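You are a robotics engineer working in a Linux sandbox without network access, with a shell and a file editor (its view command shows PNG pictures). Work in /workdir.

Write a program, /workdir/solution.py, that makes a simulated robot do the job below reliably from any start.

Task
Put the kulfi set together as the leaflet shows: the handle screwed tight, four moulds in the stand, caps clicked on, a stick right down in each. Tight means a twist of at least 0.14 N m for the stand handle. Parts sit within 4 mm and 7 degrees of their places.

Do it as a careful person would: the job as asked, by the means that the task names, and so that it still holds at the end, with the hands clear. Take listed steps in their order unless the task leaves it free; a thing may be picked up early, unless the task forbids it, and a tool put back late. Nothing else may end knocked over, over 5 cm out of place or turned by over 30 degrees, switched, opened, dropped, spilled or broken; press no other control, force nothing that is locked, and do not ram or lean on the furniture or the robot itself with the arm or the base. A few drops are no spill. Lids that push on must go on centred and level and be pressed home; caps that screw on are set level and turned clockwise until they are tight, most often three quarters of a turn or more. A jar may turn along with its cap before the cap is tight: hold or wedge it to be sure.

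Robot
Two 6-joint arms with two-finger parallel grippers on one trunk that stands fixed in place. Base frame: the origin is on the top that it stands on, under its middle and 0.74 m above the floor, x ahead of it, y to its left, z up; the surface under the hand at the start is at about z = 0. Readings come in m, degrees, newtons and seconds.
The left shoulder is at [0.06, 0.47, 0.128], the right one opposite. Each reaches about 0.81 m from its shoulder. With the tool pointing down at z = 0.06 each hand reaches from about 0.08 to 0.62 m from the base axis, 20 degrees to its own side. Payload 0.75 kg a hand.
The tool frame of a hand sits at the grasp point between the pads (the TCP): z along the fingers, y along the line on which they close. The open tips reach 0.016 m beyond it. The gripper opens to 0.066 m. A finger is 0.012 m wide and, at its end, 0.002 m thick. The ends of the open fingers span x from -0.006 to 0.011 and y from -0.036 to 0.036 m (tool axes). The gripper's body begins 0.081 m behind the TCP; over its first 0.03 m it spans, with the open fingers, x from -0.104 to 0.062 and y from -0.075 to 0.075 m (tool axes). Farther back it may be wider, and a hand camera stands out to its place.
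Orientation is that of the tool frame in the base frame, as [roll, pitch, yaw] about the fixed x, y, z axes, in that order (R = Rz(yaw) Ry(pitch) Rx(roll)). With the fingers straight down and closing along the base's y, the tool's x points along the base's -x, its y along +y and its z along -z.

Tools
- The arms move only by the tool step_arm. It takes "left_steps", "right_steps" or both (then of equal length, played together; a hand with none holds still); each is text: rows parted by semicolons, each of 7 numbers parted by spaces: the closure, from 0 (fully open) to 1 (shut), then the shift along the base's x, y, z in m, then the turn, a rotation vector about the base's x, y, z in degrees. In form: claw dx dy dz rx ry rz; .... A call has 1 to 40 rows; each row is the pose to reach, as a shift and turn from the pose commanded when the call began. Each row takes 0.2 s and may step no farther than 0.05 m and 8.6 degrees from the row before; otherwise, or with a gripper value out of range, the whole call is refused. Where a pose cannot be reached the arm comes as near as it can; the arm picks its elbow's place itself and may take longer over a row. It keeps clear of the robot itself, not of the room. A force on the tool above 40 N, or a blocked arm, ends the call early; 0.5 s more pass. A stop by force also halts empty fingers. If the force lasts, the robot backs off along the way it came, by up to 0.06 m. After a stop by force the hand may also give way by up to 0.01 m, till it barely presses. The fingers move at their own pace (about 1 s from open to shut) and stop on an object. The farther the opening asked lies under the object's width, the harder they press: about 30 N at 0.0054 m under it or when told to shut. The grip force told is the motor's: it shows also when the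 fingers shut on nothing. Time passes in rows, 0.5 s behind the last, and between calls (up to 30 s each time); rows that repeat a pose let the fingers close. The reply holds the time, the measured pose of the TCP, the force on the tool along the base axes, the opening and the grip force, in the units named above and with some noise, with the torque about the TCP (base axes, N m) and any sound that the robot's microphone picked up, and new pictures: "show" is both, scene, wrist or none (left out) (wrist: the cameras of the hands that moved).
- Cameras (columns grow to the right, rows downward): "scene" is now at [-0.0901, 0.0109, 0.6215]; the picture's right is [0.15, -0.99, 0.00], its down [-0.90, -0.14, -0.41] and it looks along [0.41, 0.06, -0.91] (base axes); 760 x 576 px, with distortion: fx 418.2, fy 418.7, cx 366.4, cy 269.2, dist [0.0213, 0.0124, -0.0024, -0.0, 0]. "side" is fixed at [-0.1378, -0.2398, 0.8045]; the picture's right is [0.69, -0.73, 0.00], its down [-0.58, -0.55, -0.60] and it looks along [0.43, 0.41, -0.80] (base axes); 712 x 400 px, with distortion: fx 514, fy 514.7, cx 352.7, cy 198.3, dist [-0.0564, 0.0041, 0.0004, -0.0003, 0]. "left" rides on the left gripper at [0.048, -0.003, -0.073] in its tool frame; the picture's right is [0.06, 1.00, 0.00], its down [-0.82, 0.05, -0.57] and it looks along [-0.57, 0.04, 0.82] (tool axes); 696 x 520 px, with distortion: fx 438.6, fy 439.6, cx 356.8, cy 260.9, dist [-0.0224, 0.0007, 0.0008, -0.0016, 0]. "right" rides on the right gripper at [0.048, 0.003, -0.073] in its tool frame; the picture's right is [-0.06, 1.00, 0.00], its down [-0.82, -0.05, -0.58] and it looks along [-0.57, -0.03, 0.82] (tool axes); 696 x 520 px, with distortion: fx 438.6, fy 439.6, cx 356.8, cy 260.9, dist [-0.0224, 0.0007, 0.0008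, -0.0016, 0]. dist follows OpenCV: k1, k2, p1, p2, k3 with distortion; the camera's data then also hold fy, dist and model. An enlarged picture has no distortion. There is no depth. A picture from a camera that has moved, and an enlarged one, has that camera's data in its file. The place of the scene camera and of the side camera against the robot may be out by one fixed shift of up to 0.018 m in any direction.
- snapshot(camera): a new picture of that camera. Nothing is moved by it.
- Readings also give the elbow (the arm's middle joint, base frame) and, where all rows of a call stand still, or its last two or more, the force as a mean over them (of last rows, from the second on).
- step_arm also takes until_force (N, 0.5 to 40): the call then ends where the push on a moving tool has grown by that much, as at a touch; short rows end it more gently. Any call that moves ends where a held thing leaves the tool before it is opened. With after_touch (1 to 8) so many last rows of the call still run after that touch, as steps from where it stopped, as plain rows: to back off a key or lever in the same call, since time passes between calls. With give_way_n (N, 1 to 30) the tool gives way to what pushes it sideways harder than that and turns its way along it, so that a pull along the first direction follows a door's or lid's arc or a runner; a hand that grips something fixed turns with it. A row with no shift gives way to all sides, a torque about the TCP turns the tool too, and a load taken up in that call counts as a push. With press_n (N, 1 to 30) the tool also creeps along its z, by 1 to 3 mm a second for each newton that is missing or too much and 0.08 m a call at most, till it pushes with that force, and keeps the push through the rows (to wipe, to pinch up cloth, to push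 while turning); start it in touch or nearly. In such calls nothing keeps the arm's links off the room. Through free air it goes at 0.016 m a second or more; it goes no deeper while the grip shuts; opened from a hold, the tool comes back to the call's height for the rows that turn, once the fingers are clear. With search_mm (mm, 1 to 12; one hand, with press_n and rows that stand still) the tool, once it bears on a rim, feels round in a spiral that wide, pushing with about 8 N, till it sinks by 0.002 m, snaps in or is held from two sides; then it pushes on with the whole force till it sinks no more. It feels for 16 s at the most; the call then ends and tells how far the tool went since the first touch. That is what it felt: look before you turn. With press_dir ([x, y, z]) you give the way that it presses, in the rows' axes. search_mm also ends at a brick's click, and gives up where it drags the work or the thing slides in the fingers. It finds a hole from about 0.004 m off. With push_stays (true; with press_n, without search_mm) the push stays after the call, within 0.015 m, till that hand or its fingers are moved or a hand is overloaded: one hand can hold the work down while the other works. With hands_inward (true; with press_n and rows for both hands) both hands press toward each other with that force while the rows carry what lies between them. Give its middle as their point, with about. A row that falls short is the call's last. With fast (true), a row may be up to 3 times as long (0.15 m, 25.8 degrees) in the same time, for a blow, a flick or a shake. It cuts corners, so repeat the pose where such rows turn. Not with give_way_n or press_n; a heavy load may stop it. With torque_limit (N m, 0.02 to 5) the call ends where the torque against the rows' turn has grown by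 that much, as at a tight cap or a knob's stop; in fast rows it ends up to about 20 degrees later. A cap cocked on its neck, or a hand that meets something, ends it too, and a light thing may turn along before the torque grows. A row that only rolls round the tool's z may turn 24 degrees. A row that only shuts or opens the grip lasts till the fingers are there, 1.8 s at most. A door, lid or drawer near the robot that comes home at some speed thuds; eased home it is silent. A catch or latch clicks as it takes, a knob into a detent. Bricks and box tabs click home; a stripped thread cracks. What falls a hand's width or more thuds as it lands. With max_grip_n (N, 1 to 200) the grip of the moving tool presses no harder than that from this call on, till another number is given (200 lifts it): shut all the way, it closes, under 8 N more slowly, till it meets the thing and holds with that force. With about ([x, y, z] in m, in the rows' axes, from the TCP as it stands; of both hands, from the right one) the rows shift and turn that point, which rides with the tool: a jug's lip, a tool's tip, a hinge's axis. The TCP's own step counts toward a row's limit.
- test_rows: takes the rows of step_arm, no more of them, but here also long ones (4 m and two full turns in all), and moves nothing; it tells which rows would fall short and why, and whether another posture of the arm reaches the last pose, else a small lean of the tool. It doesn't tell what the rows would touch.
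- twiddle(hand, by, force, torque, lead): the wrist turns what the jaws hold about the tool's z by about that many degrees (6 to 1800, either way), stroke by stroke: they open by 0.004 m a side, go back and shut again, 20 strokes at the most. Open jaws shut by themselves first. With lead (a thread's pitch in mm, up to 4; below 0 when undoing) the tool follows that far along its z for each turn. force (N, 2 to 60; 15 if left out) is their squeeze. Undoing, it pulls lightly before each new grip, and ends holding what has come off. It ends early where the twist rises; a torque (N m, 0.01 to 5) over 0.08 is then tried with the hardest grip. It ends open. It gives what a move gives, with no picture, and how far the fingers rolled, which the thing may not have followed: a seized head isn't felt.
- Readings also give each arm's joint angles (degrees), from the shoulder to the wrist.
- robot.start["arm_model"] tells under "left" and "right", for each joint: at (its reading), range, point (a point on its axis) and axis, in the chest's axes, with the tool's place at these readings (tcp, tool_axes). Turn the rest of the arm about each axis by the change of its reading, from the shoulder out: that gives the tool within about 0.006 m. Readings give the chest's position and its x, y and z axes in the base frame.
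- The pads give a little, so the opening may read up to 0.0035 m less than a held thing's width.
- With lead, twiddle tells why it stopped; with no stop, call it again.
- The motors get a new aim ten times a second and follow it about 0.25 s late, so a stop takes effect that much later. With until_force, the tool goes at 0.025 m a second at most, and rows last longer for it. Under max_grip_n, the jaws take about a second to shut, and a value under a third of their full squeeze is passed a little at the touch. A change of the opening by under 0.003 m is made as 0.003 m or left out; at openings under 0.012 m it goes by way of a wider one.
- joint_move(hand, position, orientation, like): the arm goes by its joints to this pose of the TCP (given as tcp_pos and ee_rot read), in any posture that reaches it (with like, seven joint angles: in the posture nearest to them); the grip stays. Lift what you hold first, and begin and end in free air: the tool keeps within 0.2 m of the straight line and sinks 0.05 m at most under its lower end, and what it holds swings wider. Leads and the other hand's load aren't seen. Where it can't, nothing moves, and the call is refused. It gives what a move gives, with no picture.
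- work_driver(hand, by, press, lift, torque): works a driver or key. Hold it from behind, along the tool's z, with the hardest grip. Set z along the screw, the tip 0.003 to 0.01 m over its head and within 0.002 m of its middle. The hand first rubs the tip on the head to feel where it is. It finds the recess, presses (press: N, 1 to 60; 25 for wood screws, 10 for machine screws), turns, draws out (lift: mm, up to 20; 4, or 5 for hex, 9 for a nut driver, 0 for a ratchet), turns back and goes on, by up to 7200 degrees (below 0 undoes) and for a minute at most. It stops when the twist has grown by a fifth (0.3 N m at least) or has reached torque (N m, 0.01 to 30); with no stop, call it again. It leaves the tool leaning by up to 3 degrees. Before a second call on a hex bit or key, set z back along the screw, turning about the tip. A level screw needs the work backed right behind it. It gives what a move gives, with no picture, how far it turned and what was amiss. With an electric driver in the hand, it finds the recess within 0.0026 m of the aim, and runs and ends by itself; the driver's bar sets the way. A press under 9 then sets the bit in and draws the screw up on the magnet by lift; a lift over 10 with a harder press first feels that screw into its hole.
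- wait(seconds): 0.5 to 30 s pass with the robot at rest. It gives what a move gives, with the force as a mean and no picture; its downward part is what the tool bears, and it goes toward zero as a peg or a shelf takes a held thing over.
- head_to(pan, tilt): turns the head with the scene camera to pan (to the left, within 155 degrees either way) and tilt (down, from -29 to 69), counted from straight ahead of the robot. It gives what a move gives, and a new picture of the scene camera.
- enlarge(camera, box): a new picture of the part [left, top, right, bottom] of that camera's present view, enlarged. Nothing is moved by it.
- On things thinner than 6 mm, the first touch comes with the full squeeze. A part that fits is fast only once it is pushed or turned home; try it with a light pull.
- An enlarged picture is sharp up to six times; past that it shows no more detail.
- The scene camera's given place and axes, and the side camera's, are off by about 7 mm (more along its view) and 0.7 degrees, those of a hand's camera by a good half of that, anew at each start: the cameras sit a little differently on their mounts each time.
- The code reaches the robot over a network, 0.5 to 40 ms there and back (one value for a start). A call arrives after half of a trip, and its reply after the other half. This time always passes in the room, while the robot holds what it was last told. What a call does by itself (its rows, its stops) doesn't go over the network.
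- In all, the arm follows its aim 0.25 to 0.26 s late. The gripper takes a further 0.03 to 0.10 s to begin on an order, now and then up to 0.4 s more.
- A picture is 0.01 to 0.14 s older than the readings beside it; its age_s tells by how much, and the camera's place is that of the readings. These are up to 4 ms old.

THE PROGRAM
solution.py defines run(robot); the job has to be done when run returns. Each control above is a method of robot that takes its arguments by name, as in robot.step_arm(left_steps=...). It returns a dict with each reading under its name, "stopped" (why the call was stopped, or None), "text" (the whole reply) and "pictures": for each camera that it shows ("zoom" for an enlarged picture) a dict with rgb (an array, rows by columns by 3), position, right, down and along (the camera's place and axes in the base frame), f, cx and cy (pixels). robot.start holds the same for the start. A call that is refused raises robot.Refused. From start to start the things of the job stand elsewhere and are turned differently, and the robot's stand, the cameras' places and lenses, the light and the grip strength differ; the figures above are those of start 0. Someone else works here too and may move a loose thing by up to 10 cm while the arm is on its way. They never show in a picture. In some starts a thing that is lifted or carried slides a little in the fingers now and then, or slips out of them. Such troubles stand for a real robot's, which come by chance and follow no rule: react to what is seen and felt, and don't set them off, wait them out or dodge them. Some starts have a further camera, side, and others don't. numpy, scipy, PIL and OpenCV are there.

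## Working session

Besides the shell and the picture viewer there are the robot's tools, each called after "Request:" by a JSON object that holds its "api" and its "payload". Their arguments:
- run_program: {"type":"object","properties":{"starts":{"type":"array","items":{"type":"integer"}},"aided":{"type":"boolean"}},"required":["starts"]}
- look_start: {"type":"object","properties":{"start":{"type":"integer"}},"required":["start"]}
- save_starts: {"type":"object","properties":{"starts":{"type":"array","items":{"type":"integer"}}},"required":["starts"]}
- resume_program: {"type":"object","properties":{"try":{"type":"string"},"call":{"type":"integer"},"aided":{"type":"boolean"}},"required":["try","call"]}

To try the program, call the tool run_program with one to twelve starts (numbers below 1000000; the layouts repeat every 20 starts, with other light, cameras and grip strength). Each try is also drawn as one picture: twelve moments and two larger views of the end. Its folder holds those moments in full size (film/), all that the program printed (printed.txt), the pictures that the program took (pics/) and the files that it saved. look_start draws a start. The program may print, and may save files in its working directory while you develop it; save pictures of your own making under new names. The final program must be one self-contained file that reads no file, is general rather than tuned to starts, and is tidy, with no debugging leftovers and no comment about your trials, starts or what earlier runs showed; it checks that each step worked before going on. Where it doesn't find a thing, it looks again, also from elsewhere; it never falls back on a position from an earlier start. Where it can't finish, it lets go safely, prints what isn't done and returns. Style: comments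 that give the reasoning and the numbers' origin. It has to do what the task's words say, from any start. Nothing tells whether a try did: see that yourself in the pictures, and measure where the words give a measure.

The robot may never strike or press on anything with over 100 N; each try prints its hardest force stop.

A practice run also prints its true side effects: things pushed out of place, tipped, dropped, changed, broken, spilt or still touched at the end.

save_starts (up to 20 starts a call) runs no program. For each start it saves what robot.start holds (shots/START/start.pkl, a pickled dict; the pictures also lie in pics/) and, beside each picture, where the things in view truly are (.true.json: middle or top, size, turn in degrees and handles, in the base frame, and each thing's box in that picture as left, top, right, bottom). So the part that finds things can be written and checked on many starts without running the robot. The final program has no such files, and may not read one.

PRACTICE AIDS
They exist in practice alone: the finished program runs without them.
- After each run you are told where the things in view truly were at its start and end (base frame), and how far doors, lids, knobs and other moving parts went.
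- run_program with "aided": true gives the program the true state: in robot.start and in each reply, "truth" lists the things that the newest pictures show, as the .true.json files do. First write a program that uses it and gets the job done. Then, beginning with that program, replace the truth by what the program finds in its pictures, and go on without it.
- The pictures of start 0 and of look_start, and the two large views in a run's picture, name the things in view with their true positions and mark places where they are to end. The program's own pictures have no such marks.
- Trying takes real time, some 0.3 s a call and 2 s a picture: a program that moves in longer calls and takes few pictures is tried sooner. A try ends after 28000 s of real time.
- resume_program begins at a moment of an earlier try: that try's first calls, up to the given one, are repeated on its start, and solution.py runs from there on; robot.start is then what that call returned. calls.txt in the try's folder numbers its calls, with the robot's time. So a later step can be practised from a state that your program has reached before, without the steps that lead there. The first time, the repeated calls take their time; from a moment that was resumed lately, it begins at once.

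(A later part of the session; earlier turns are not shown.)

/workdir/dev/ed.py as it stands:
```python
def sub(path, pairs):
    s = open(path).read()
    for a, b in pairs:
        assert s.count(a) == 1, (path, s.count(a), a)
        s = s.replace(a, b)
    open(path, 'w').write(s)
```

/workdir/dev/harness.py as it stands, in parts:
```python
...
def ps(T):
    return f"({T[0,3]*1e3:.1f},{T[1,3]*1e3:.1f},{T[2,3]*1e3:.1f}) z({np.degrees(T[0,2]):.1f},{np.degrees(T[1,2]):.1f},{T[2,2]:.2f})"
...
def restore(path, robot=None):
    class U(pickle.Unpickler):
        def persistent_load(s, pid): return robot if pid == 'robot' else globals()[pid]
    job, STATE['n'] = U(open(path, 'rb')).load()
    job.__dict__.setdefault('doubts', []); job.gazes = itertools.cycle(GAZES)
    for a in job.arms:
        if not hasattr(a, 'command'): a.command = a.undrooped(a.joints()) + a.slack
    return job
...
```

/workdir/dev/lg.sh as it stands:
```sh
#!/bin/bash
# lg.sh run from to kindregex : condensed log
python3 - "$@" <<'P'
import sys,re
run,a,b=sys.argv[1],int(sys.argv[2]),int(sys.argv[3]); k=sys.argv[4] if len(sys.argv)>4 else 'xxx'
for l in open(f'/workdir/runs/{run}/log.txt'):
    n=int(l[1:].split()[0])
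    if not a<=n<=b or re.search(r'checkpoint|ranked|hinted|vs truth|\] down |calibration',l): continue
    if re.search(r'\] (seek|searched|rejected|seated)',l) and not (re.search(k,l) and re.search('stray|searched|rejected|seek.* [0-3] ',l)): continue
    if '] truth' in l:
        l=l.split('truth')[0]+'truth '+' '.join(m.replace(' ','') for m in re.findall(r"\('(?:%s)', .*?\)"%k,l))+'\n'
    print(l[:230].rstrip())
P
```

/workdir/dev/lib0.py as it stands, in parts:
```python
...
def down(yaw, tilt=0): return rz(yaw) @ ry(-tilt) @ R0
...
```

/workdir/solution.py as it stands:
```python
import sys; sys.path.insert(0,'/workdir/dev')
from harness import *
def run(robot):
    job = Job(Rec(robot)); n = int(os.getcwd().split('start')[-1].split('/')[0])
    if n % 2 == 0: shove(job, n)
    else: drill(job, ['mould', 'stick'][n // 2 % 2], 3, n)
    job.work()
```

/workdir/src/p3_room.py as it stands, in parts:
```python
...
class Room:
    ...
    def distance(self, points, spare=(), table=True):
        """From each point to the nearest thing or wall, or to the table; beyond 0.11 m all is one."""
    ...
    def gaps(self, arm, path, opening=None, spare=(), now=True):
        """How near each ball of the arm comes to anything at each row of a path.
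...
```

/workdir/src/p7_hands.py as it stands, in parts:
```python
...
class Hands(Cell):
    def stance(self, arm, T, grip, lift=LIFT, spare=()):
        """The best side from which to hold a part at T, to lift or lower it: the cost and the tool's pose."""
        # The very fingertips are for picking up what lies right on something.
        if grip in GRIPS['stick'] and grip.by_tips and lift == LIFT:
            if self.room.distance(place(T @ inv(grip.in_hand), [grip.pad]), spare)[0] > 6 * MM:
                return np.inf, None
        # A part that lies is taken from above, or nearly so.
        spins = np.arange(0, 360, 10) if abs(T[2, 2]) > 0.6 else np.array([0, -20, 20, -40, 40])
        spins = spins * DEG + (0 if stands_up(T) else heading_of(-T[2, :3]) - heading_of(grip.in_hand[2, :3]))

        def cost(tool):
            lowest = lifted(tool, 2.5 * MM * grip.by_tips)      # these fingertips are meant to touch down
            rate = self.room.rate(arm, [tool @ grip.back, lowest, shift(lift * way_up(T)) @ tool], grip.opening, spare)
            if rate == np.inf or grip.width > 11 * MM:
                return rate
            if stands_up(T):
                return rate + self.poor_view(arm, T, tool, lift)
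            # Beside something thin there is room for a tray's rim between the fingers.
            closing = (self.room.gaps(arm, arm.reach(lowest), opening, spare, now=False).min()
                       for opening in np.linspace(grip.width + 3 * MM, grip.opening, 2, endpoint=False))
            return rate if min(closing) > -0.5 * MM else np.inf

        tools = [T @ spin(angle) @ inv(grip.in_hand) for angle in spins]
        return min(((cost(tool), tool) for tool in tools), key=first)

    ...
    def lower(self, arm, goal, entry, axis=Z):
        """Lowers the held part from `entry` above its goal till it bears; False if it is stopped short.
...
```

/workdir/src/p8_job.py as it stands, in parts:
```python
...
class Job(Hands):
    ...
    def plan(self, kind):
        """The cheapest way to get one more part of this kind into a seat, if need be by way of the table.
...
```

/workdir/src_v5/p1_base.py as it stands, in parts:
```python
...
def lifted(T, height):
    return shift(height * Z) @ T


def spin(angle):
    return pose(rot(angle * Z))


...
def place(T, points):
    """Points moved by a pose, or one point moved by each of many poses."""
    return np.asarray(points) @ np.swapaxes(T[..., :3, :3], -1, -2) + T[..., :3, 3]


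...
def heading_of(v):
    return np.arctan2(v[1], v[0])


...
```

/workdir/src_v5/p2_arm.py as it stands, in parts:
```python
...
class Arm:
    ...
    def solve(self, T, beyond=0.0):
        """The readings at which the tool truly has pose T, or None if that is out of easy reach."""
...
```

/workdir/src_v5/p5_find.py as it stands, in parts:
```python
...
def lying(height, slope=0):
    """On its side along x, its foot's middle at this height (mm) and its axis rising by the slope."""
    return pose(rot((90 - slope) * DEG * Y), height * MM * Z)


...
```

```bash
cd /workdir; cat dev/harness.py; ls runs/031_start263/ runs/031_start263/film | head -70
```

```text
# development harness: loads src/p*.py into this module, adds logging, overlays and checkpoints
import sys, os, glob, pickle, time, json, traceback
for _f in sorted(glob.glob('/workdir/src/p*.py')): exec(compile(open(_f).read(), _f, 'exec'), globals())
np.set_printoptions(suppress=True, linewidth=200, precision=4)
STATE = {'n': 0, 't': 0, 'k': 0, 'truth': {}, 'overlay': True}
LOG = open('log.txt', 'w') if 'runs' in os.getcwd() or os.environ.get('DEVLOG') else open(os.devnull, 'w')
def note(*a):
    print(f"[{STATE['n']} {STATE['t']:.0f}s]", *a, file=LOG, flush=True)
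def ps(T):
    return f"({T[0,3]*1e3:.1f},{T[1,3]*1e3:.1f},{T[2,3]*1e3:.1f}) z({np.degrees(T[0,2]):.1f},{np.degrees(T[1,2]):.1f},{T[2,2]:.2f})"
def gs(A, B):
    g = gap(A, B); return f"{(g[:3]*1e3).round(1)}mm {np.degrees(g[3:]).round(1)}deg"
class Rec:
    def __init__(s, robot): s.r = robot; s.start = robot.start; s.Refused = robot.Refused; s.calls = open('detail.txt', 'w'); s.all = open('all.pkl', 'wb')
    def __getattr__(s, name):
        def call(**k):
            r = getattr(s.r, name)(**k); STATE['n'] += 1; STATE['t'] = r.get('time_s', STATE['t'])
            if r.get('truth'): STATE['truth'] = r['truth']
            pickle.dump((name, k, {a: b for a, b in r.items() if a != 'pictures'}), s.all); s.all.flush()
            side = k.get('hand') or ('left' if 'left_steps' in k else 'right' if 'right_steps' in k else None)
            kk = {a: (b.count(';') + 1 if a.endswith('_steps') else b) for a, b in k.items()}
            extra = [l for l in r.get('text', '').split('\n') if l and not l.startswith(('left_', 'right_', 'time_s', 'chest', 'head pan')) and 'joints allow' not in l]
            print(STATE['n'], STATE['t'], name, kk, r.get('stopped') or '', *([r[side + x] for x in ('_tcp_pos', '_contact_force', '_ft_torque', '_gripper_width')] if side and 'left_tcp_pos' in r else []), extra if name not in ('snapshot', 'enlarge') else '', file=s.calls, flush=True)
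            return r
        return call
def draw(view, items, name=None, crop=True):
    im = np.clip(view.rgb, 0, 255).astype(np.uint8)[..., ::-1].copy(); im[view.masked > 0] //= 2
    for shape, T, colour in items:
        for u, v in view.outline(shape, T)[1]: cv2.circle(im, (int(u * 4), int(v * 4)), 3, colour, -1, cv2.LINE_AA, 2)
    if name: os.makedirs('ov', exist_ok=True); cv2.imwrite(f'ov/{name}.jpg', im)
    return im
_fit = fit
def fit(views, shape, T, trust, expected=None, others=(), *a, **k):
    result = _fit(views, shape, T, trust, expected, others, *a, **k); R, share, _ = result
    if STATE['overlay'] and max(v.size[0] for v in views) < 1000:
        kind = next((n for n, s in SHAPES.items() if s is shape), 'wires'); STATE['k'] += 1
        for i, v in enumerate(views): draw(v, [(shape, T if expected is None else expected, (255, 0, 0)), (shape, R, (0, 255, 0))], f"{STATE['n']:04d}_{STATE['k']:03d}{'abc'[i]}_{kind}_{int(share*100)}")
    return result
class _P(pickle.Pickler):
    def persistent_id(s, o):
        if isinstance(o, Rec): return 'robot'
        if isinstance(o, (Turned, Wires)): return next((n for n, v in globals().items() if v is o), None)
def _vstate(v): return {**v.__dict__, 'maps': {}, 'rgb': v.rgb.clip(0, 255).astype(np.uint8)}
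def _vset(v, d): v.__dict__.update(d); v.rgb = v.rgb.astype(np.float32)
View.__getstate__, View.__setstate__ = _vstate, _vset
def checkpoint(job, name):
    if job.earlier is not None and job.earlier.dtype != np.uint8: job.earlier = job.earlier.clip(0, 255).round().astype(np.uint8)
    gazes, job.gazes = job.gazes, None
    with open(f'ck_{name}.pkl', 'wb') as f: _P(f).dump((job, STATE['n']))
    job.gazes = gazes
    note('checkpoint', name)
def restore(path, robot=None):
    class U(pickle.Unpickler):
        def persistent_load(s, pid): return robot if pid == 'robot' else globals()[pid]
    job, STATE['n'] = U(open(path, 'rb')).load()
    job.__dict__.setdefault('doubts', []); job.gazes = itertools.cycle(GAZES)
    for a in job.arms:
        if not hasattr(a, 'command'): a.command = a.undrooped(a.joints()) + a.slack
    return job
def true_parts(things):
    out = []
    for t in things:
        kind = {'kulfi stand': 'stand', 'kulfi mould': 'mould', 'mould cap': 'cap', 'kulfi stick': 'stick', 'stand handle': 'handle'}.get(t['name'])
        if not kind: continue
        R = rot(t['yaw'] * DEG * Z) @ rot((-90 * DEG if t['tilt'] > 60 else 0) * X)
        out.append(Part(kind, pose(R, t['centre']) @ shift(-SHAPES[kind].middle)))
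    return out

_pano = Head.panorama
def _panorama(self):
    v = _pano(self); n = STATE['n']
    cv2.imwrite(f'pano{n}.png', np.clip(v.rgb[..., ::-1], 0, 255).astype(np.uint8)); pickle.dump((v.f, v.c, v.T), open(f'pano{n}.pkl', 'wb'))
    return v
Head.panorama = _panorama
def compare(c):
    c.link.call('snapshot', camera='scene'); pickle.dump(STATE['truth'], open(f"truth{STATE['n']}.pkl", 'wb'))
    out = []
    for t in true_parts(STATE['truth']):
        P = c.room.all(t.kind)
        d = min(([round(x * 1e3) for x in p.centre() - t.centre()] for p in P), key=np.linalg.norm) if P else None
        out.append(f'{t.kind}{d}')
    note('vs truth', ' '.join(out), {k: len(c.room.all(k)) for k in COUNTS})

def extra(r): return [l for l in r.get('text', '').split('\n') if l and not l.startswith(('left_', 'right_', 'time_s', 'chest', 'head pan')) and 'joints allow' not in l]
def zoom(c, point, r, name):
    v = c.head_view(point, r); draw(v, [], f"{STATE['n']:04d}_{name}"); return v

def tell_truth(c):
    c.link.call('snapshot', camera='scene')
    note('truth', [(t['name'].split()[-1], [round(x * 1e3) for x in t['centre']], t.get('tilt'), t.get('yaw')) for t in STATE['truth'] if 'cloth' not in t['name']], [a.opening() for a in c.arms])

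def drill(job, kind, count, seed, deaf=False):
    """lets parts of this kind fall on their way"""
    rng = np.random.default_rng(seed); left = [count, deaf, False]
    _travel, _carry, _call = Arm.travel, Hands.carry, Link.call
    def fall(arm):
        left[0] -= 1; left[2] = False; note('DROP', kind, ps(arm.tool() @ arm.held.grip.in_hand))
        arm.jaws(min(OPEN, arm.held.grip.width + 8 * MM)); arm.jaws(0); raise Trouble('drill')
    def carry(s, arm, goal, hover):
        if arm.held.kind == kind and left[0] > 0 and rng.random() < 0.75:
            if rng.random() < 0.3: fall(arm)
            left[2] = True
        _carry(s, arm, goal, hover)
    def travel(arm, corners, *a, **k):
        if not (left[2] and arm.held): return _travel(arm, corners, *a, **k)
        u = rng.uniform(0.05, 1) * len(corners); i = int(u); way = [arm.joints(), *corners]
        _travel(arm, [*corners[:i], way[i] + (u - i) * (way[i + 1] - way[i])]); fall(arm)
    def call(s, *a, **k):
        n = s.snaps; r = _call(s, *a, **k)
        if left[1] and s.snaps > n: s.snaps = n; left[1] = False; note('DEAF')
        return r
    Arm.travel, Hands.carry, Link.call = travel, carry, call

def shove(job, seed):
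    """moves the stand by its handle now and then, without the program knowing"""
    rng = np.random.default_rng(seed); when = set(rng.choice(np.arange(1, 12), 3, replace=False).tolist()); _next = Job.next_step
    def next_step(s, kind):
        room = s.room; done = 12 - sum(s.left_to_do().values()); handle = room.on_seat('handle', 0)
        if done in when and handle and handle.fast and not any(a.held for a in s.arms):
            when.discard(done)
            for _ in range(300):
                off = np.r_[rng.uniform(-0.1, 0.1, 2), 0]; turn = rng.uniform(-30, 30) * DEG
                way = np.concatenate([place(room.stand.T, STAND.skin) + t * off for t in (0.25, 0.5, 0.75, 1)])
                arms = [a for a in s.arms if s.reaches_knob(a, room.stand.T) and s.reaches_knob(a, shift(off) @ room.stand.T) and s.stance(a, handle.T, KNOB, 0, [handle])[0] < np.inf]
                if 0.03 < np.linalg.norm(off) < 0.1 and room.stand.T[0, 3] + off[0] > 0.2 and arms and room.distance(way, [room.stand, *room.seated()], table=False).min() > 6 * MM: break
            else: note('no shove'); return _next(s, kind)
            arm = arms[0]; old = room.stand.T; H = handle.T
            s.close_in(arm, s.approach(arm, handle, KNOB), KNOB, handle); T = arm.tool()
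            for t in (1, -1, 0):
                goal = shift(off) @ turned_about(T[:3, 3], t * turn * Z) @ T
                if arm.solve(lifted(goal, 0.04)) is not None: break
            arm.glide(lifted(T, 6 * MM), 0.02); arm.glide(lifted(goal, 6 * MM), 0.03); arm.glide(goal, 0.02); arm.relax(); arm.jaws(KNOB.opening)
            arm.way_out = arm.tool() @ KNOB.back; s.withdraw(arm); handle.T = H
            room.move_stand(on_table(goal @ inv(T) @ old)); s.park(arm); room.move_stand(old)
            note('SHOVED', done, off.round(3), round(t * turn / DEG)); tell_truth(s)
        return _next(s, kind)
    Job.next_step = next_step
runs/031_start263/:
all.pkl
calls.txt
ck_112.pkl
ck_225.pkl
ck_234.pkl
ck_257.pkl
ck_280.pkl
ck_304.pkl
ck_329.pkl
ck_339.pkl
ck_360.pkl
ck_375.pkl
ck_400.pkl
ck_415.pkl
ck_439.pkl
ck_452.pkl
ck_473.pkl
ck_490.pkl
ck_499.pkl
ck_522.pkl
ck_550.pkl
ck_557.pkl
ck_581.pkl
ck_588.pkl
ck_595.pkl
ck_636.pkl
ck_643.pkl
ck_650.pkl
ck_67.pkl
ck_679.pkl
ck_710.pkl
ck_720.pkl
ck_727.pkl
ck_737.pkl
ck_744.pkl
ck_754.pkl
ck_761.pkl
ck_771.pkl
ck_778.pkl
ck_788.pkl
ck_795.pkl
ck_805.pkl
ck_812.pkl
ck_822.pkl
ck_829.pkl
ck_839.pkl
ck_846.pkl
ck_856.pkl
ck_863.pkl
ck_873.pkl
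ck_88.pkl
ck_880.pkl
detail.txt
film
film.png
log.txt
ov
pano11.pkl
pano11.png
pano233.pkl
pano233.png
pano338.pkl
pano338.png
pano498.pkl
pano498.png
pano521.pkl
pano521.png
pano549.pkl
pano549.png
```

View /workdir/runs/031_start263/pano719.png

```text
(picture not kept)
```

```bash
cd /workdir; cat > /tmp/a263.py <<'E'
import sys; sys.path.insert(0,'/workdir/dev')
from harness import *
job = restore('/workdir/runs/031_start263/ck_727.pkl')
room = job.room
for p in room.parts: print(p.kind, ps(p.T), p.seat, round(heading_of(p.T[:3,0])/DEG))
st = next(p for p in room.all('stick') if p.seat is None)
for T in (st.T, st.T @ lying(135,-90)):
  print('T', ps(T))
  for arm in job.arms:
    for grip in GRIPS['stick']:
        if not grip.by_tips: continue
        spins = np.array([0,-20,20,-40,40])*DEG + heading_of(-T[2,:3]) - heading_of(grip.in_hand[2,:3])
        out=[]
        for a in spins:
            tool = T @ spin(a) @ inv(grip.in_hand)
            q = arm.solve(tool)
            if q is None: out.append('noIK'); continue
            g = [room.gaps(arm, arm.solve(P), grip.opening, [st], now=False) if arm.solve(P) is not None else None for P in (tool@grip.back, lifted(tool,2.5*MM), lifted(tool, LIFT))]
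            out.append('/'.join('-' if x is None else f'{x.min()*1e3:.0f}#{x.argmin()}' for x in g))
        print(arm.side, (inv(grip.in_hand)[2,3]*1e3).round(), round(np.degrees(np.arccos(-grip.in_hand[2,2]))), out, 'supp', (room.distance(place(T @ inv(grip.in_hand), [grip.pad]), [st])*1e3).round(1))
E
python /tmp/a263.py; grep -n "def balls" -B30 -A25 src/p2*.py | head -120
```

```text
handle (301.2,78.7,54.0) z(-0.0,0.0,1.00) 0 -133
mould (352.2,80.2,4.0) z(-0.0,0.0,1.00) 1 -133
mould (302.7,27.8,4.0) z(-0.0,0.0,1.00) 0 -133
mould (299.8,129.7,4.0) z(-0.0,0.0,1.00) 2 -133
mould (250.3,77.3,4.0) z(-0.0,0.0,1.00) 3 -133
cap (299.8,129.7,82.0) z(-0.0,0.0,1.00) 2 -133
cap (302.7,27.8,82.0) z(-0.0,0.0,1.00) 0 -133
cap (352.2,80.2,82.0) z(-0.0,0.0,1.00) 1 -133
cap (250.3,77.3,82.0) z(-0.0,0.0,1.00) 3 -133
stick (352.2,80.2,8.4) z(-0.0,0.0,1.00) 1 -133
stick (250.3,77.3,8.4) z(-0.0,0.0,1.00) 3 -133
stick (303.5,28.0,8.6) z(-0.0,1.6,1.00) 0 -133
leaflet (478.9,-85.3,7.1) z(28.9,-0.6,0.86) None -1
cap tray (311.3,-165.0,-0.0) z(0.0,-0.0,1.00) None 0
mould tray (313.3,286.1,-0.0) z(0.0,0.0,1.00) None 0
stand (301.2,78.7,-0.0) z(-0.0,0.0,1.00) None -133
stick (398.3,-0.1,0.7) z(-54.3,-18.4,-0.01) None 110
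T (398.3,-0.1,0.7) z(-54.3,-18.4,-0.01)
left 122.0 90 ['16#47/-10#88/7#63', 'noIK', '-15#88/-13#96/-7#63', 'noIK', 'noIK'] supp [-0.5]
left 126.0 65 ['49#0/-2#9/23#47', 'noIK', '33#88/-3#5/9#88', 'noIK', '10#96/-8#96/-2#88'] supp [-0.5]
left 94.0 90 ['5#88/-19#88/-15#88', 'noIK', '-13#31/-26#90/-16#90', 'noIK', 'noIK'] supp [-0.2]
left 71.0 90 ['5#80/-20#80/-16#80', 'noIK', '-15#89/-26#82/-17#82', 'noIK', 'noIK'] supp [-0.]
right 122.0 90 ['16#47/-10#88/7#63', '48#39/-3#1/24#47', '-15#88/-13#96/-7#63', '-/-5#1/-', 'noIK'] supp [-0.5]
right 126.0 65 ['49#0/-2#9/23#47', '47#0/-3#16/28#1', '33#88/-3#5/9#88', '-/-5#1/-', '10#96/-8#96/-2#88'] supp [-0.5]
right 94.0 90 ['5#88/-19#88/-15#88', '44#39/-3#1/17#88', '-13#31/-26#90/-16#90', '-/-/-', 'noIK'] supp [-0.2]
right 71.0 90 ['5#80/-20#80/-16#80', '44#37/-3#1/17#80', '-/-26#82/-17#82', 'noIK', 'noIK'] supp [-0.]
T (270.4,-43.3,-0.7) z(54.3,18.4,0.01)
left 122.0 90 ['18#95/-12#95/8#95', '-9#94/-31#95/-14#95', 'noIK', '-20#96/-32#100/-27#100', 'noIK'] supp [0.5]
left 126.0 65 ['noIK', '2#98/-10#98/0#95', 'noIK', '1#98/-17#96/-11#75', 'noIK'] supp [0.5]
left 94.0 90 ['13#95/-11#95/7#95', '-8#94/-25#87/-8#87', 'noIK', '-24#95/-29#100/-28#101', 'noIK'] supp [0.2]
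left 71.0 90 ['5#95/-18#95/-16#95', '-12#27/-26#93/-16#93', 'noIK', '-26#100/-39#101/-37#101', 'noIK'] supp [-0.]
right 122.0 90 ['18#95/-12#95/8#95', 'noIK', '51#7/-2#7/40#7', 'noIK', '18#98/-4#7/27#98'] supp [0.5]
right 126.0 65 ['noIK', 'noIK', 'noIK', 'noIK', 'noIK'] supp [0.5]
right 94.0 90 ['13#95/-11#95/7#95', 'noIK', '48#35/-2#7/24#43', 'noIK', '35#5/-5#7/35#23'] supp [0.2]
right 71.0 90 ['5#95/-18#95/-16#95', '-/-26#93/-16#93', '44#35/-3#7/17#95', 'noIK', '37#5/-5#7/27#3'] supp [-0.]
138-        forearm = turns(2, heading) @ turns(1, lean + bend - np.pi / 2)
139-        M = forearm.T @ T[:3, :3] @ turns(1, -np.pi / 2)
140-        q = np.array([self.sign * heading, lean - self.crook, bend + self.crook,
141-                      self.sign * np.arctan2(M[1, 0], -M[2, 0]), np.arccos(np.clip(M[0, 0], -1, 1)),
142-                      self.sign * np.arctan2(M[0, 1], M[0, 2])]) - self.errors[OFFSETS]
143-        if (q < self.low - beyond).any() or (q > self.high + beyond).any():
144-            return None
145-        return q - self.errors[BENDING] * self.weight_torques(q)
146-
147-    def reach(self, T):
148-        """As solve, for a motion under way: it may use up the reserve that planning leaves."""
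149-        q = self.solve(T, 7 * DEG)
150-        if q is None:
151-            raise Trouble(f'the {self.side} arm cannot reach {T[:3, 3].round(3)}')
152-        return q
153-
154-    def rest_posture(self, heading=None):
155-        """Drawn in, high, and turned outwards: out of the head's view and of the other arm's way."""
156-        heading = np.sign(self.shoulder[1]) * 15 * DEG if heading is None else heading
157-        out = np.array([np.cos(heading), np.sin(heading), 0])
158-        return self.reach(pose(hand_axes(heading, 0), self.shoulder * (1, 1, 0) + 0.24 * out + 0.28 * Z))
159-
160-    def solve_line(self, A, B, count):
161-        """Joint values along the straight way from pose A to pose B, or None."""
162-        step = gap(A, B)
163-        path = [self.solve(nudge(A, step * t)) for t in np.linspace(0, 1, count + 1)]
164-        if any(q is None for q in path) or np.abs(np.diff(path, axis=0)).max() > 60 * DEG:
165-            return None
166-        return np.array(path)
167-
168:    def balls(self, path, opening):
169-        """Balls that cover fingers, hand and arm along a path: centres (rows, balls, 3) and radii."""
170-        T, points = self.true_chain(np.atleast_2d(path))
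171-        corners = finger_corners(opening).reshape(2, 3, 4, 3) * MM
172-        fingers = np.concatenate([(a + t * (b - a)).reshape(-1, 3) for a, b, ts in (
173-            (corners[:, 0], corners[:, 1], (0, 0.17, 0.35, 0.55, 0.78)),
174-            (corners[:, 1], corners[:, 2], (0, 0.4, 0.8, 1.3, 1.7))) for t in ts])
175-        local = np.r_[fingers, HAND_BALLS[:, :3]]
176-        hand = np.einsum('nij,mj->nmi', T[:, :3, :3], local) + T[:, None, :3, 3]
177-        t = np.linspace(0.2, 1, LIMB_BALLS // 2)[:, None]
178-        limbs = [points[:, None, a] * (1 - t) + points[:, None, a + 1] * t for a in (1, 2)]
179-        # The farther from the fingertips, the more a small error of the tool's tilt counts.
180-        radii = np.r_[0.06 * (15 * MM - fingers[:, 2]), HAND_BALLS[:, 3] + 4 * MM, np.full(LIMB_BALLS, 45 * MM)]
181-        return np.concatenate([hand] + limbs, axis=1), radii
182-
183-    # -- motion
184-
185-    def undrooped(self, q):
186-        return q - DROOP * self.weight_torques(q)
187-
188-    def stiction(self, q):
189-        return STICTION + BINDING * np.abs(self.weight_torques(q))
190-
191-    def anchor(self):
192-        """Rows count from a commanded pose that is never told; a joint move sets it to a known one."""
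193-        self.command, self.slack = self.undrooped(self.joints()), np.zeros(6)
```

```bash
cd /workdir; cp -r src src_v6; cat dev/ed.py; cat dev/res.sh; python - <<'E'
import sys; sys.path.insert(0,'/workdir/dev')
from ed import sub
import glob
p=glob.glob('/workdir/src/p7*.py')[0]
sub(p, [("""        # The very fingertips are for picking up what lies right on something.
        if grip in GRIPS['stick'] and grip.by_tips and lift == LIFT:
            if self.room.distance(place(T @ inv(grip.in_hand), [grip.pad]), spare)[0] > 6 * MM:
                return np.inf, None
""","""        # The very fingertips are meant to touch down. They pick up what lies right on something,
        # where a stick's axis is 2.5 mm high even if it is seen lower.
        touch = 2.5 * MM * grip.by_tips
        if grip in GRIPS['stick'] and grip.by_tips and lift == LIFT:
            height = self.room.distance(place(T @ inv(grip.in_hand), [grip.pad]), spare)[0]
            if height > 6 * MM:
                return np.inf, None
            touch += max(2.5 * MM - height, 0)
"""),
("np.array([0, -20, 20, -40, 40])","np.array([0, -10, 10, -20, 20, -40, 40])"),
("""            lowest = lifted(tool, 2.5 * MM * grip.by_tips)      # these fingertips are meant to touch down
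""","""            lowest = lifted(tool, touch)
""")])
E
cat > /tmp/b263.py <<'E'
import sys; sys.path.insert(0,'/workdir/dev')
from harness import *
for ck in (710, 727, 744):
    job = restore(f'/workdir/runs/031_start263/ck_{ck}.pkl')
    t=time.time(); cost, part, T, arm, grip, goal = job.plan('stick')
    print(ck, cost, ps(T), arm.side, inv(grip.in_hand)[2,3], round(np.degrees(np.arccos(-grip.in_hand[2, 2]))), goal, time.time()-t)
    c, tool = job.stance(arm, T, grip, spare=[part]); print(c, tool[:3,:3].round(2))
E
python /tmp/b263.py
```

```text
def sub(path, pairs):
    s = open(path).read()
    for a, b in pairs:
        assert s.count(a) == 1, (path, s.count(a), a)
        s = s.replace(a, b)
    open(path, 'w').write(s)
#!/bin/bash
# res.sh run call : writes a solution.py that goes on from that checkpoint
cat > /workdir/solution.py <<F
import sys; sys.path.insert(0,'/workdir/dev')
from harness import *
def run(robot):
    restore('/workdir/runs/$1/ck_$2.pkl', Rec(robot)).work()
F
710 13.861705791471012 (270.0,-43.0,1.3) z(54.3,18.2,-0.00) right 0.0943 90 [[ 0.      0.      1.      0.0525]
 [ 0.      1.      0.      0.    ]
 [-1.      0.      0.      0.0025]
 [ 0.      0.      0.      1.    ]] 14.907729387283325
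2.7445368572931557 [[-0.95 -0.3  -0.11]
 [-0.32  0.89  0.32]
 [ 0.    0.34 -0.94]]
727 13.855674830049255 (270.4,-43.3,-0.7) z(54.3,18.4,0.01) right 0.0943 90 [[ 0.      0.      1.      0.0525]
 [ 0.      1.      0.      0.    ]
 [-1.      0.      0.      0.0025]
 [ 0.      0.      0.      1.    ]] 16.749823570251465
2.738306689823384 [[-0.95 -0.3  -0.1 ]
 [-0.32  0.89  0.33]
 [-0.01  0.34 -0.94]]
744 13.856781357106982 (270.3,-43.2,-0.1) z(54.3,18.4,0.01) right 0.0943 90 [[ 0.      0.      1.      0.0525]
 [ 0.      1.      0.      0.    ]
 [-1.      0.      0.      0.0025]
 [ 0.      0.      0.      1.    ]] 18.337021350860596
2.739326270881812 [[-0.95 -0.31 -0.1 ]
 [-0.32  0.89  0.33]
 [-0.01  0.34 -0.94]]
```

```bash
cd /workdir; bash dev/res.sh 031_start263 710; sed -n 708,713p runs/031_start263/calls.txt | cut -c1-150
```

```text
708 1196.3 s step_arm
709 1198.4 s step_arm
710 1198.4 s snapshot
711 1210.7 s snapshot
712 1217.4 s step_arm
713 1218.2 s joint_move
```

Request:
{"api": "resume_program", "payload": {"try": "031_start263", "call": 710, "aided": true}}

```text
start 263: the program ran to its end; ended at 1503 s after 148 calls; force stops 0; side effects: none; picture: runs/032_start263/film.png
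truly, at the start (base frame, m): kulfi stand middle [0.301, 0.069, 0.032], turned -103.0 degrees; kulfi mould middle [0.246, 0.325, 0.03], turned -90.0 degrees; kulfi stick middle [0.215, -0.23, 0.072], turned -90.0 degrees; kulfi mould middle [0.246, 0.245, 0.03], turned -90.0 degrees; kulfi stick middle [0.259, -0.232, 0.072], turned -90.0 degrees; kulfi mould middle [0.374, 0.325, 0.03], turned -90.0 degrees; kulfi stick middle [0.303, -0.23, 0.072], turned -90.0 degrees; kulfi mould middle [0.374, 0.245, 0.03], turned -90.0 degrees; kulfi stick middle [0.35, -0.23, 0.072], turned -90.0 degrees; mould cap middle [0.217, -0.095, 0.015], turned -90.0 degrees; mould cap middle [0.279, -0.15, 0.015], turned -90.0 degrees; mould cap middle [0.341, -0.095, 0.015], turned -90.0 degrees; mould cap middle [0.403, -0.15, 0.015], turned -90.0 degrees; stand handle middle [0.408, -0.23, 0.065], turned -90.0 degrees; cap tray middle [0.31, -0.165, 0.018], turned -90.0 degrees; mould tray middle [0.31, 0.285, 0.013], turned -90.0 degrees
truly, at the end (base frame, m): kulfi stand middle [0.298, 0.078, 0.032], turned -133.0 degrees; kulfi mould middle [0.296, 0.128, 0.048], turned 156.0 degrees; kulfi stick middle [0.247, 0.076, 0.076], turned -178.0 degrees; kulfi mould middle [0.349, 0.08, 0.048], turned 147.0 degrees; kulfi stick middle [0.299, 0.027, 0.075], turned -94.0 degrees; kulfi mould middle [0.247, 0.077, 0.048], turned -103.0 degrees; kulfi stick middle [0.297, 0.129, 0.076], turned 152.0 degrees; kulfi mould middle [0.3, 0.028, 0.048], turned -52.0 degrees; kulfi stick middle [0.349, 0.08, 0.076], turned 171.0 degrees; mould cap middle [0.296, 0.128, 0.093], turned -145.0 degrees; mould cap middle [0.3, 0.028, 0.093], turned 29.0 degrees; mould cap middle [0.349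, 0.08, 0.093], turned -173.0 degrees; mould cap middle [0.247, 0.077, 0.093], turned -36.0 degrees; stand handle middle [0.298, 0.078, 0.115], turned -163.0 degrees; mould tray middle [0.31, 0.285, 0.013], turned -90.0 degrees; roti cloth middle [0.156, 0.781, 0.013], its own corners [[0.08, 0.786, 0.001], [0.156, 0.828, 0.001], [0.282, 0.832, 0.001], [0.169, 0.73, 0.001]], 30% lying open
Looking again: the fingers closed to 0 mm on the stick.
Looking again: the fingers closed to 0 mm on the stick.
Looking again: the fingers are blocked on their way to the stick.
Looking again: the stick sits askew.
```

```bash
cd /workdir; bash dev/lg.sh 032_start263 700 1200 stick | head -80; ls runs/032_start263/ov | grep -n stick | head -60
```

```text
[718 1206s] seek stick (270.5,-42.6,1.4) z(54.3,18.2,-0.00) None stray
[725 1225s] examined stick 0.8 (270.5,-42.6,1.4) z(54.3,18.2,-0.00) (398.2,-0.1,1.4) z(-54.3,-18.2,-0.01) [ 0.3342 -0.0216  0.0007]
[726 1225s] truth ('stick',[247,76,76],1,-178.0) ('stick',[299,27,75],4,-94.0) ('stick',[331,-22,2],90,108.0) ('stick',[349,79,76],2,171.0)
[726 1225s] PLAN stick 13.9 (270.2,-43.1,0.0) z(54.3,18.2,0.01) right 90 (52.5,0.0,2.5) z(57.3,0.0,0.00)
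[729 1258s] sight stick 0.77 [-1.4 -0.1  0.4]mm [ 0.2 -0.7 -0.6]deg
[731 1260s] sight stick 0.71 [-0.6 -2.1  1.6]mm [0.  0.1 1.1]deg
[736 1266s] gripped stick 0.0 [3.2 1.1 6.2]mm [ 0.4 -0.7  0.2]deg
[737 1267s] TROUBLE the fingers closed to 0 mm on the stick
[738 1267s] truth ('stick',[247,76,76],1,-178.0) ('stick',[299,27,75],4,-94.0) ('stick',[331,-22,2],90,108.0) ('stick',[349,79,76],2,171.0)
[747 1276s] seek stick (269.8,-42.7,2.6) z(54.3,18.4,0.00) None stray
[754 1294s] examined stick 0.81 (269.8,-42.7,2.6) z(54.3,18.4,0.00) (270.6,-43.1,-0.4) z(54.3,18.4,0.01) [ 0.3345 -0.0215  0.0002]
[755 1294s] truth ('stick',[247,76,76],1,-178.0) ('stick',[299,27,75],4,-94.0) ('stick',[331,-22,2],90,108.0) ('stick',[349,79,76],2,171.0)
[755 1294s] PLAN stick 13.9 (270.6,-43.1,-0.4) z(54.3,18.4,0.01) right 90 (52.5,0.0,2.5) z(57.3,0.0,0.00)
[758 1324s] sight stick 0.77 [-1.3  0.3  0.5]mm [ 0.1 -0.4 -0.7]deg
[760 1326s] sight stick 0.7 [ 0.4 -0.6 -0.4]mm [ 0.1 -0.2  0.7]deg
[766 1333s] gripped stick 0.0 [1.1 0.4 6.3]mm [ 0.4 -0.6  0.6]deg
[767 1334s] TROUBLE the fingers closed to 0 mm on the stick
[768 1334s] truth ('stick',[247,76,76],1,-178.0) ('stick',[299,27,75],4,-94.0) ('stick',[329,-18,2],90,109.0) ('stick',[349,79,76],2,171.0)
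[777 1343s] seek stick (269.5,-39.3,0.9) z(54.0,19.2,0.01) None stray
[784 1365s] examined stick 0.78 (269.5,-39.3,0.9) z(54.0,19.2,0.01) (269.2,-39.5,-0.6) z(54.0,19.1,0.01) [ 0.3328 -0.017   0.0001]
[785 1365s] truth ('stick',[247,76,76],1,-178.0) ('stick',[299,27,75],4,-94.0) ('stick',[329,-18,2],90,109.0) ('stick',[349,79,76],2,171.0)
[785 1365s] PLAN stick 3.1 (396.5,5.6,0.7) z(-54.0,-19.1,-0.01) left 65 2
[790 1388s] sight stick 0.81 [-0.5  0.1  0.1]mm [-0.   0.1  0.1]deg
[792 1390s] sight stick 0.79 [-0.4 -0.   0.3]mm [-0.1  0.2  0.2]deg
[799 1397s] TROUBLE the fingers are blocked on their way to the stick
[800 1397s] truth ('stick',[247,76,76],1,-178.0) ('stick',[299,27,75],4,-94.0) ('stick',[329,-18,2],90,109.0) ('stick',[349,79,76],2,171.0)
[809 1409s] seek stick (396.9,5.6,1.2) z(-54.0,-19.1,-0.00) None stray
[816 1425s] examined stick 0.83 (396.9,5.6,1.2) z(-54.0,-19.1,-0.00) (396.2,5.2,1.3) z(-54.1,-19.0,-0.00) [ 0.3326 -0.0172  0.0013]
[817 1425s] truth ('stick',[247,76,76],1,-178.0) ('stick',[299,27,75],4,-94.0) ('stick',[329,-18,2],90,109.0) ('stick',[349,79,76],2,171.0)
[817 1425s] PLAN stick 2.9 (396.2,5.2,1.3) z(-54.1,-19.0,-0.00) left 65 2
[822 1453s] sight stick 0.82 [-0.1  0.6  0.1]mm [-0.   0.1  0.1]deg
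[824 1455s] sight stick 0.8 [-0.4  0.   0.3]mm [-0.   0.1  0. ]deg
[829 1461s] gripped stick 0.0034 [-1.9 -1.1  3.6]mm [-0.3  0.3  0.4]deg
[831 1463s] in hand stick 0.85 [-2.4  0.1  6.5]mm [-0.  -2.3  0. ]deg 0.0034
[833 1470s] in hand stick 0.82 [ 0.4 -0.7 -1.5]mm [ 0.1  0.5 -0.3]deg 0.0034
[834 1470s] cap by head 0.8 [ 0.5 -0.9  0. ]mm [ 0.1 -0.3  0. ]deg
[834 1470s] stick by head 0.83 [1.  5.9 0. ]mm [ 2.3 -0.4 -0. ]deg
[845 1486s] landed [ 1.   0.3 -0.1]mm [ 0.4 -0.3  0.1]deg
[848 1490s] sight stick 0.72 [ -3.2 -30.1  -0.5]mm [ 0.  -0.9 -0.2]deg
[848 1490s] placed [ -1.5 -28.9  -0.7]mm [-0.2 -2.3 96.7]deg
[848 1490s] TROUBLE the stick sits askew
[849 1490s] truth ('stick',[247,76,76],1,-178.0) ('stick',[299,27,75],4,-94.0) ('stick',[297,129,76],177,152.0) ('stick',[349,80,76],2,171.0)
[857 1497s] seek stick (299.9,130.3,7.5) z(-1.0,-1.2,1.00) 2
1:0729_001a_stick_76.jpg
2:0729_002a_stick_76.jpg
3:0731_003a_stick_70.jpg
4:0731_004a_stick_70.jpg
5:0758_005a_stick_77.jpg
6:0758_006a_stick_77.jpg
7:0760_007a_stick_69.jpg
8:0760_008a_stick_69.jpg
9:0790_009a_stick_81.jpg
10:0790_010a_stick_81.jpg
11:0792_011a_stick_78.jpg
12:0792_012a_stick_78.jpg
13:0822_013a_stick_82.jpg
14:0822_014a_stick_82.jpg
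15:0824_015a_stick_80.jpg
16:0824_016a_stick_80.jpg
17:0831_017a_stick_85.jpg
18:0831_018a_stick_85.jpg
19:0833_019a_stick_82.jpg
20:0833_020a_stick_82.jpg
22:0834_022a_stick_82.jpg
23:0834_023a_stick_82.jpg
24:0834_024a_stick_82.jpg
25:0834_025a_stick_82.jpg
26:0834_026a_stick_82.jpg
27:0848_027a_stick_61.jpg
28:0848_028a_stick_71.jpg
```

```bash
cd /workdir; sed -n 183,330p src/p2*.py
```

```text
    # -- motion

    def undrooped(self, q):
        return q - DROOP * self.weight_torques(q)

    def stiction(self, q):
        return STICTION + BINDING * np.abs(self.weight_torques(q))

    def anchor(self):
        """Rows count from a commanded pose that is never told; a joint move sets it to a known one."""
        self.command, self.slack = self.undrooped(self.joints()), np.zeros(6)
        T = self.chain(self.command)[0]
        self.link.call('joint_move', hand=self.side, position=T[:3, 3].tolist(),
                       orientation=Rotation.from_matrix(T[:3, :3]).as_euler('xyz', degrees=True).tolist(),
                       like=np.insert(self.command / DEG, 2, 0).tolist())

    def send(self, goals, leads):
        """Runs the joints through `goals`, each command leading its goal by the `leads` row."""
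        commands = self.undrooped(np.r_[[self.joints()], goals]) + np.r_[[self.slack], leads]
        commands += self.command - commands[0]
        aims = self.chain(commands)[0]
        rows = [aims[0]]
        for T in aims[1:]:
            last, step = rows[-1], gap(rows[-1], T)
            count = int(max(np.linalg.norm(step[:3]) / 0.048, np.linalg.norm(step[3:]) / (8.3 * DEG))) + 1
            rows += [nudge(last, step * (i + 1) / count) for i in range(count)]
        for first in range(0, len(rows) - 1, 40):
            steps = [gap(rows[first], T) / np.repeat([1, DEG], 3) for T in rows[first + 1:first + 41]]
            text = ';'.join(' '.join(f'{value:.6f}' for value in (self.closure, *step)) for step in steps)
            reply = self.link.call('step_arm', **{self.side + '_steps': text})
            if reply['stopped']:
                self.command, self.slack = self.undrooped(self.joints()), np.zeros(6)
                return reply
        self.command, self.slack = commands[-1], leads[-1] + goals[-1] - self.joints()
        return reply

    def follow(self, path):
        """Runs through free air along joint values, each command led on by its joint's stiction."""
        start = anchor = self.joints()
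        leads, lead = [], self.slack.clip(-1.6 * self.stiction(start), 1.6 * self.stiction(start))
        for q, stiction in zip(path, self.stiction(np.array(path))):
            moved, way = np.abs(q - anchor) > 0.03 * DEG, np.sign(q - anchor)
            lead = np.where(moved, way * (way * lead).clip(0.9 * stiction, 1.6 * stiction), lead)
            anchor = np.where(moved, q, anchor)
            leads.append(lead)
        reply = self.send(np.array(path), np.array(leads))
        if reply['stopped']:
            raise Trouble(f'the {self.side} arm was stopped: {reply["stopped"]}')
        # A joint that did move now trails by just its stiction, whatever was reckoned before.
        way = np.sign(lead)
        went = way * self.joints() - (way * np.r_[[start], path]).min(axis=0) > 0.1 * DEG
        self.slack = np.where(went, way * stiction, self.slack)

    def travel(self, corners, speed=0.16):
        """Goes through joint values in straight joint moves that start and end gently."""
        path = []
        for a, b in zip([self.joints()] + list(corners), corners):
            T = self.tool(a + np.outer(np.linspace(0, 1, 9), b - a))
            steps = np.array([gap(A, B) for A, B in zip(T, T[1:])])
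            rows = 8 * max(np.linalg.norm(steps[:, :3], axis=1).max() / (0.2 * speed),
                           np.linalg.norm(steps[:, 3:], axis=1).max() / (7 * DEG))
            t = np.linspace(0, 1, int(1.15 * rows) + 3)[1:]
            path += list(a + np.outer(t - 0.15 * np.sin(2 * np.pi * t) / (2 * np.pi), b - a))
        self.follow(path)

    def glide(self, T, speed=0.05):
        """Moves the tool straight to pose T."""
        start = self.tool()
        step = gap(start, T)
        count = int(max(np.linalg.norm(step[:3]) / (0.2 * speed), np.linalg.norm(step[3:]) / (6 * DEG))) + 2
        self.follow([self.reach(nudge(start, step * t)) for t in np.linspace(0, 1, count + 1)[1:]])

    def settle(self, T, point=np.zeros(3), depth=2.5 * MM):
        """Creeps up on pose T until `point`, given in the tool's frame, is where it should be.

        The big joints move in jerks of 2 to 3 mm, so the last bit is left to the wrist alone. The wrist
        jerks too, by about 1 mm, so the demand is eased with every try.
        """
        allowed = np.r_[1 * MM, 1 * MM, depth, np.full(3, 1.5 * DEG)]
        for enough in np.linspace(1.2, 2.6, 12):
            q, now = self.joints(), self.tool()
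            miss = gap(now @ shift(point), T @ shift(point)) / allowed
            if np.linalg.norm(miss) < enough:
                return
            _, axes, points = self.chain(q)
            wrist = np.r_[np.cross(axes, place(now, point) - points).T, axes.T][:, 3:] / allowed[:, None]
            turn = np.linalg.lstsq(wrist, miss, rcond=None)[0]
            if np.linalg.norm(miss - wrist @ turn) < enough - 0.2:
                self.send([q + np.r_[0, 0, 0, 0.7 * turn]] * 2, [self.slack * (0, 0, 0, 1, 1, 1)] * 2)
            else:
                self.follow([q + 0.6 * (self.reach(T) - q)] * 2)

    def leaning(self, force):
        """The leads that make the tool bear down with this force; stiction eats up to 5 N of it."""
        return -force * self.jacobian(self.joints())[2] / STIFFNESS

    def press(self, force, T):
        return self.send([self.reach(T)] * 3, [self.leaning(force)] * 3)

    def relax(self):
        self.send([self.joints()] * 2, [np.zeros(6)] * 2)

    def roll(self, to, force=0):
        """Rolls the hand clockwise, seen from the wrist, to this angle; returns the twist it then feels."""
        q = self.joints()
        goals = np.linspace(q, np.r_[q[:5], self.sign * to], int(abs(to - self.sign * q[5]) / (8 * DEG)) + 2)[1:]
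        reply = self.send(goals, [self.leaning(force)] * len(goals))
        if reply['stopped']:
            raise Trouble(f'the {self.side} hand was stopped in a roll: {reply["stopped"]}')
        return abs(reply[self.side + '_ft_torque'][2])

    def jaws(self, opening):
        """Sets the fingers; an opening of 0 grips with the full force."""
        self.closure = float(np.clip(1 - opening / OPEN, 0, 1))
        text = ';'.join([f'{self.closure:.4f} 0 0 0 0 0 0'] * 3)
        self.link.call('step_arm', **{self.side + '_steps': text})

    def look(self):
        """A picture from this hand's camera, with its own fingers left out."""
        picture = self.link.call('snapshot', camera=self.side)['pictures'][self.side]
        tool = self.tool()
        view = View(picture, tool @ self.mount())
        for finger in finger_corners(self.opening()):
            view.masked |= view.silhouette(place(tool, finger * MM), 6)
        return view

    def mask(self, view):
        """Marks the pixels that this arm covers in another camera's picture."""
        centres, radii = self.balls(self.joints(), OPEN)
        ball = unit(np.array(list(itertools.product((-1, 0, 1), repeat=3)), float))
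        bodies = [centre + radius * ball for centre, radius in zip(centres[0], radii) if radius > 10 * MM]
        bodies += [self.shoulder * (1, 1, 0) + 0.12 * ball, self.shoulder + 0.07 * ball]
        for body in [*bodies, *place(self.tool(), finger_corners(self.opening()) * MM)]:
            view.masked |= view.silhouette(body, 4)


class Link:
    """The robot's controls, with the latest readings kept at hand."""

    def __init__(self, robot):
        self.robot, self.reading = robot, robot.start
        self.snaps = 0      # how often a cap has been heard to snap home

    def call(self, control, **arguments):
        try:
            reply = getattr(self.robot, control)(**arguments)
        except self.robot.Refused as refusal:
            raise Trouble(f'{control} was refused: {refusal}') from refusal
```

```bash
cd /workdir; awk '$1>=731 && $1<=737 || $1>=792 && $1<=800' runs/032_start263/detail.txt | cut -c1-260; grep -E "^\[(79[2-9]) " runs/032_start263/log.txt | cut -c1-200
```

```text
731 1259.9 snapshot {'camera': 'right'}  
732 1261.2 step_arm {'right_steps': 3}  [0.3558, -0.0245, 0.0236] [-6.0, -9.5, 1.6] [-0.08, 0.06, -0.01] 0.0164 []
733 1262.5 step_arm {'right_steps': 4}  [0.3558, -0.0225, 0.0169] [-1.1, -4.0, 8.2] [-0.12, 0.14, -0.03] 0.0164 []
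734 1263.7 step_arm {'right_steps': 3}  [0.3558, -0.0225, 0.0168] [-4.8, -6.0, 7.8] [0.05, 0.05, -0.04] 0.016 []
735 1264.6 step_arm {'right_steps': 2}  [0.3565, -0.0212, 0.0196] [-7.1, -7.9, 0.4] [0.09, -0.01, -0.03] 0.0164 []
736 1265.9 step_arm {'right_steps': 3}  [0.3583, -0.0203, 0.0201] [-0.1, -1.9, 0.8] [-0.02, 0.13, -0.07] 0.0 []
737 1267.2 step_arm {'right_steps': 3}  [0.3586, -0.0209, 0.0196] [-3.8, -5.2, 0.0] [0.08, -0.01, -0.02] 0.016 []
792 1389.7 snapshot {'camera': 'left'}  
793 1391.0 step_arm {'left_steps': 3}  [0.2712, -0.0356, 0.0222] [-2.5, 12.5, 1.7] [0.18, -0.05, -0.02] 0.0158 []
794 1392.0 step_arm {'left_steps': 2}  [0.2724, -0.0332, 0.0208] [3.0, -14.2, -3.6] [0.06, -0.07, 0.16] 0.0158 []
795 1392.9 step_arm {'left_steps': 2}  [0.2736, -0.0339, 0.0211] [2.2, -7.9, -0.1] [-0.02, 0.11, 0.07] 0.0158 []
796 1393.8 step_arm {'left_steps': 2}  [0.2737, -0.0315, 0.0211] [0.0, -1.5, -0.3] [0.02, 0.02, 0.04] 0.0158 []
797 1395.1 step_arm {'left_steps': 4}  [0.2737, -0.0314, 0.0155] [-4.8, 5.8, 10.3] [0.31, 0.13, 0.19] 0.0164 []
798 1396.2 step_arm {'left_steps': 3}  [0.2739, -0.0316, 0.0154] [-3.5, 5.7, 15.5] [0.51, 0.0, 0.07] 0.0168 []
799 1397.2 step_arm {'left_steps': 2}  [0.2741, -0.0347, 0.0156] [1.5, -3.0, 1.0] [0.13, 0.02, 0.01] 0.0155 []
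800 1397.2 snapshot {'camera': 'scene'}  
[792 1390s] sight stick 0.79 [-0.4 -0.   0.3]mm [-0.1  0.2  0.2]deg
[799 1397s] TROUBLE the fingers are blocked on their way to the stick
```

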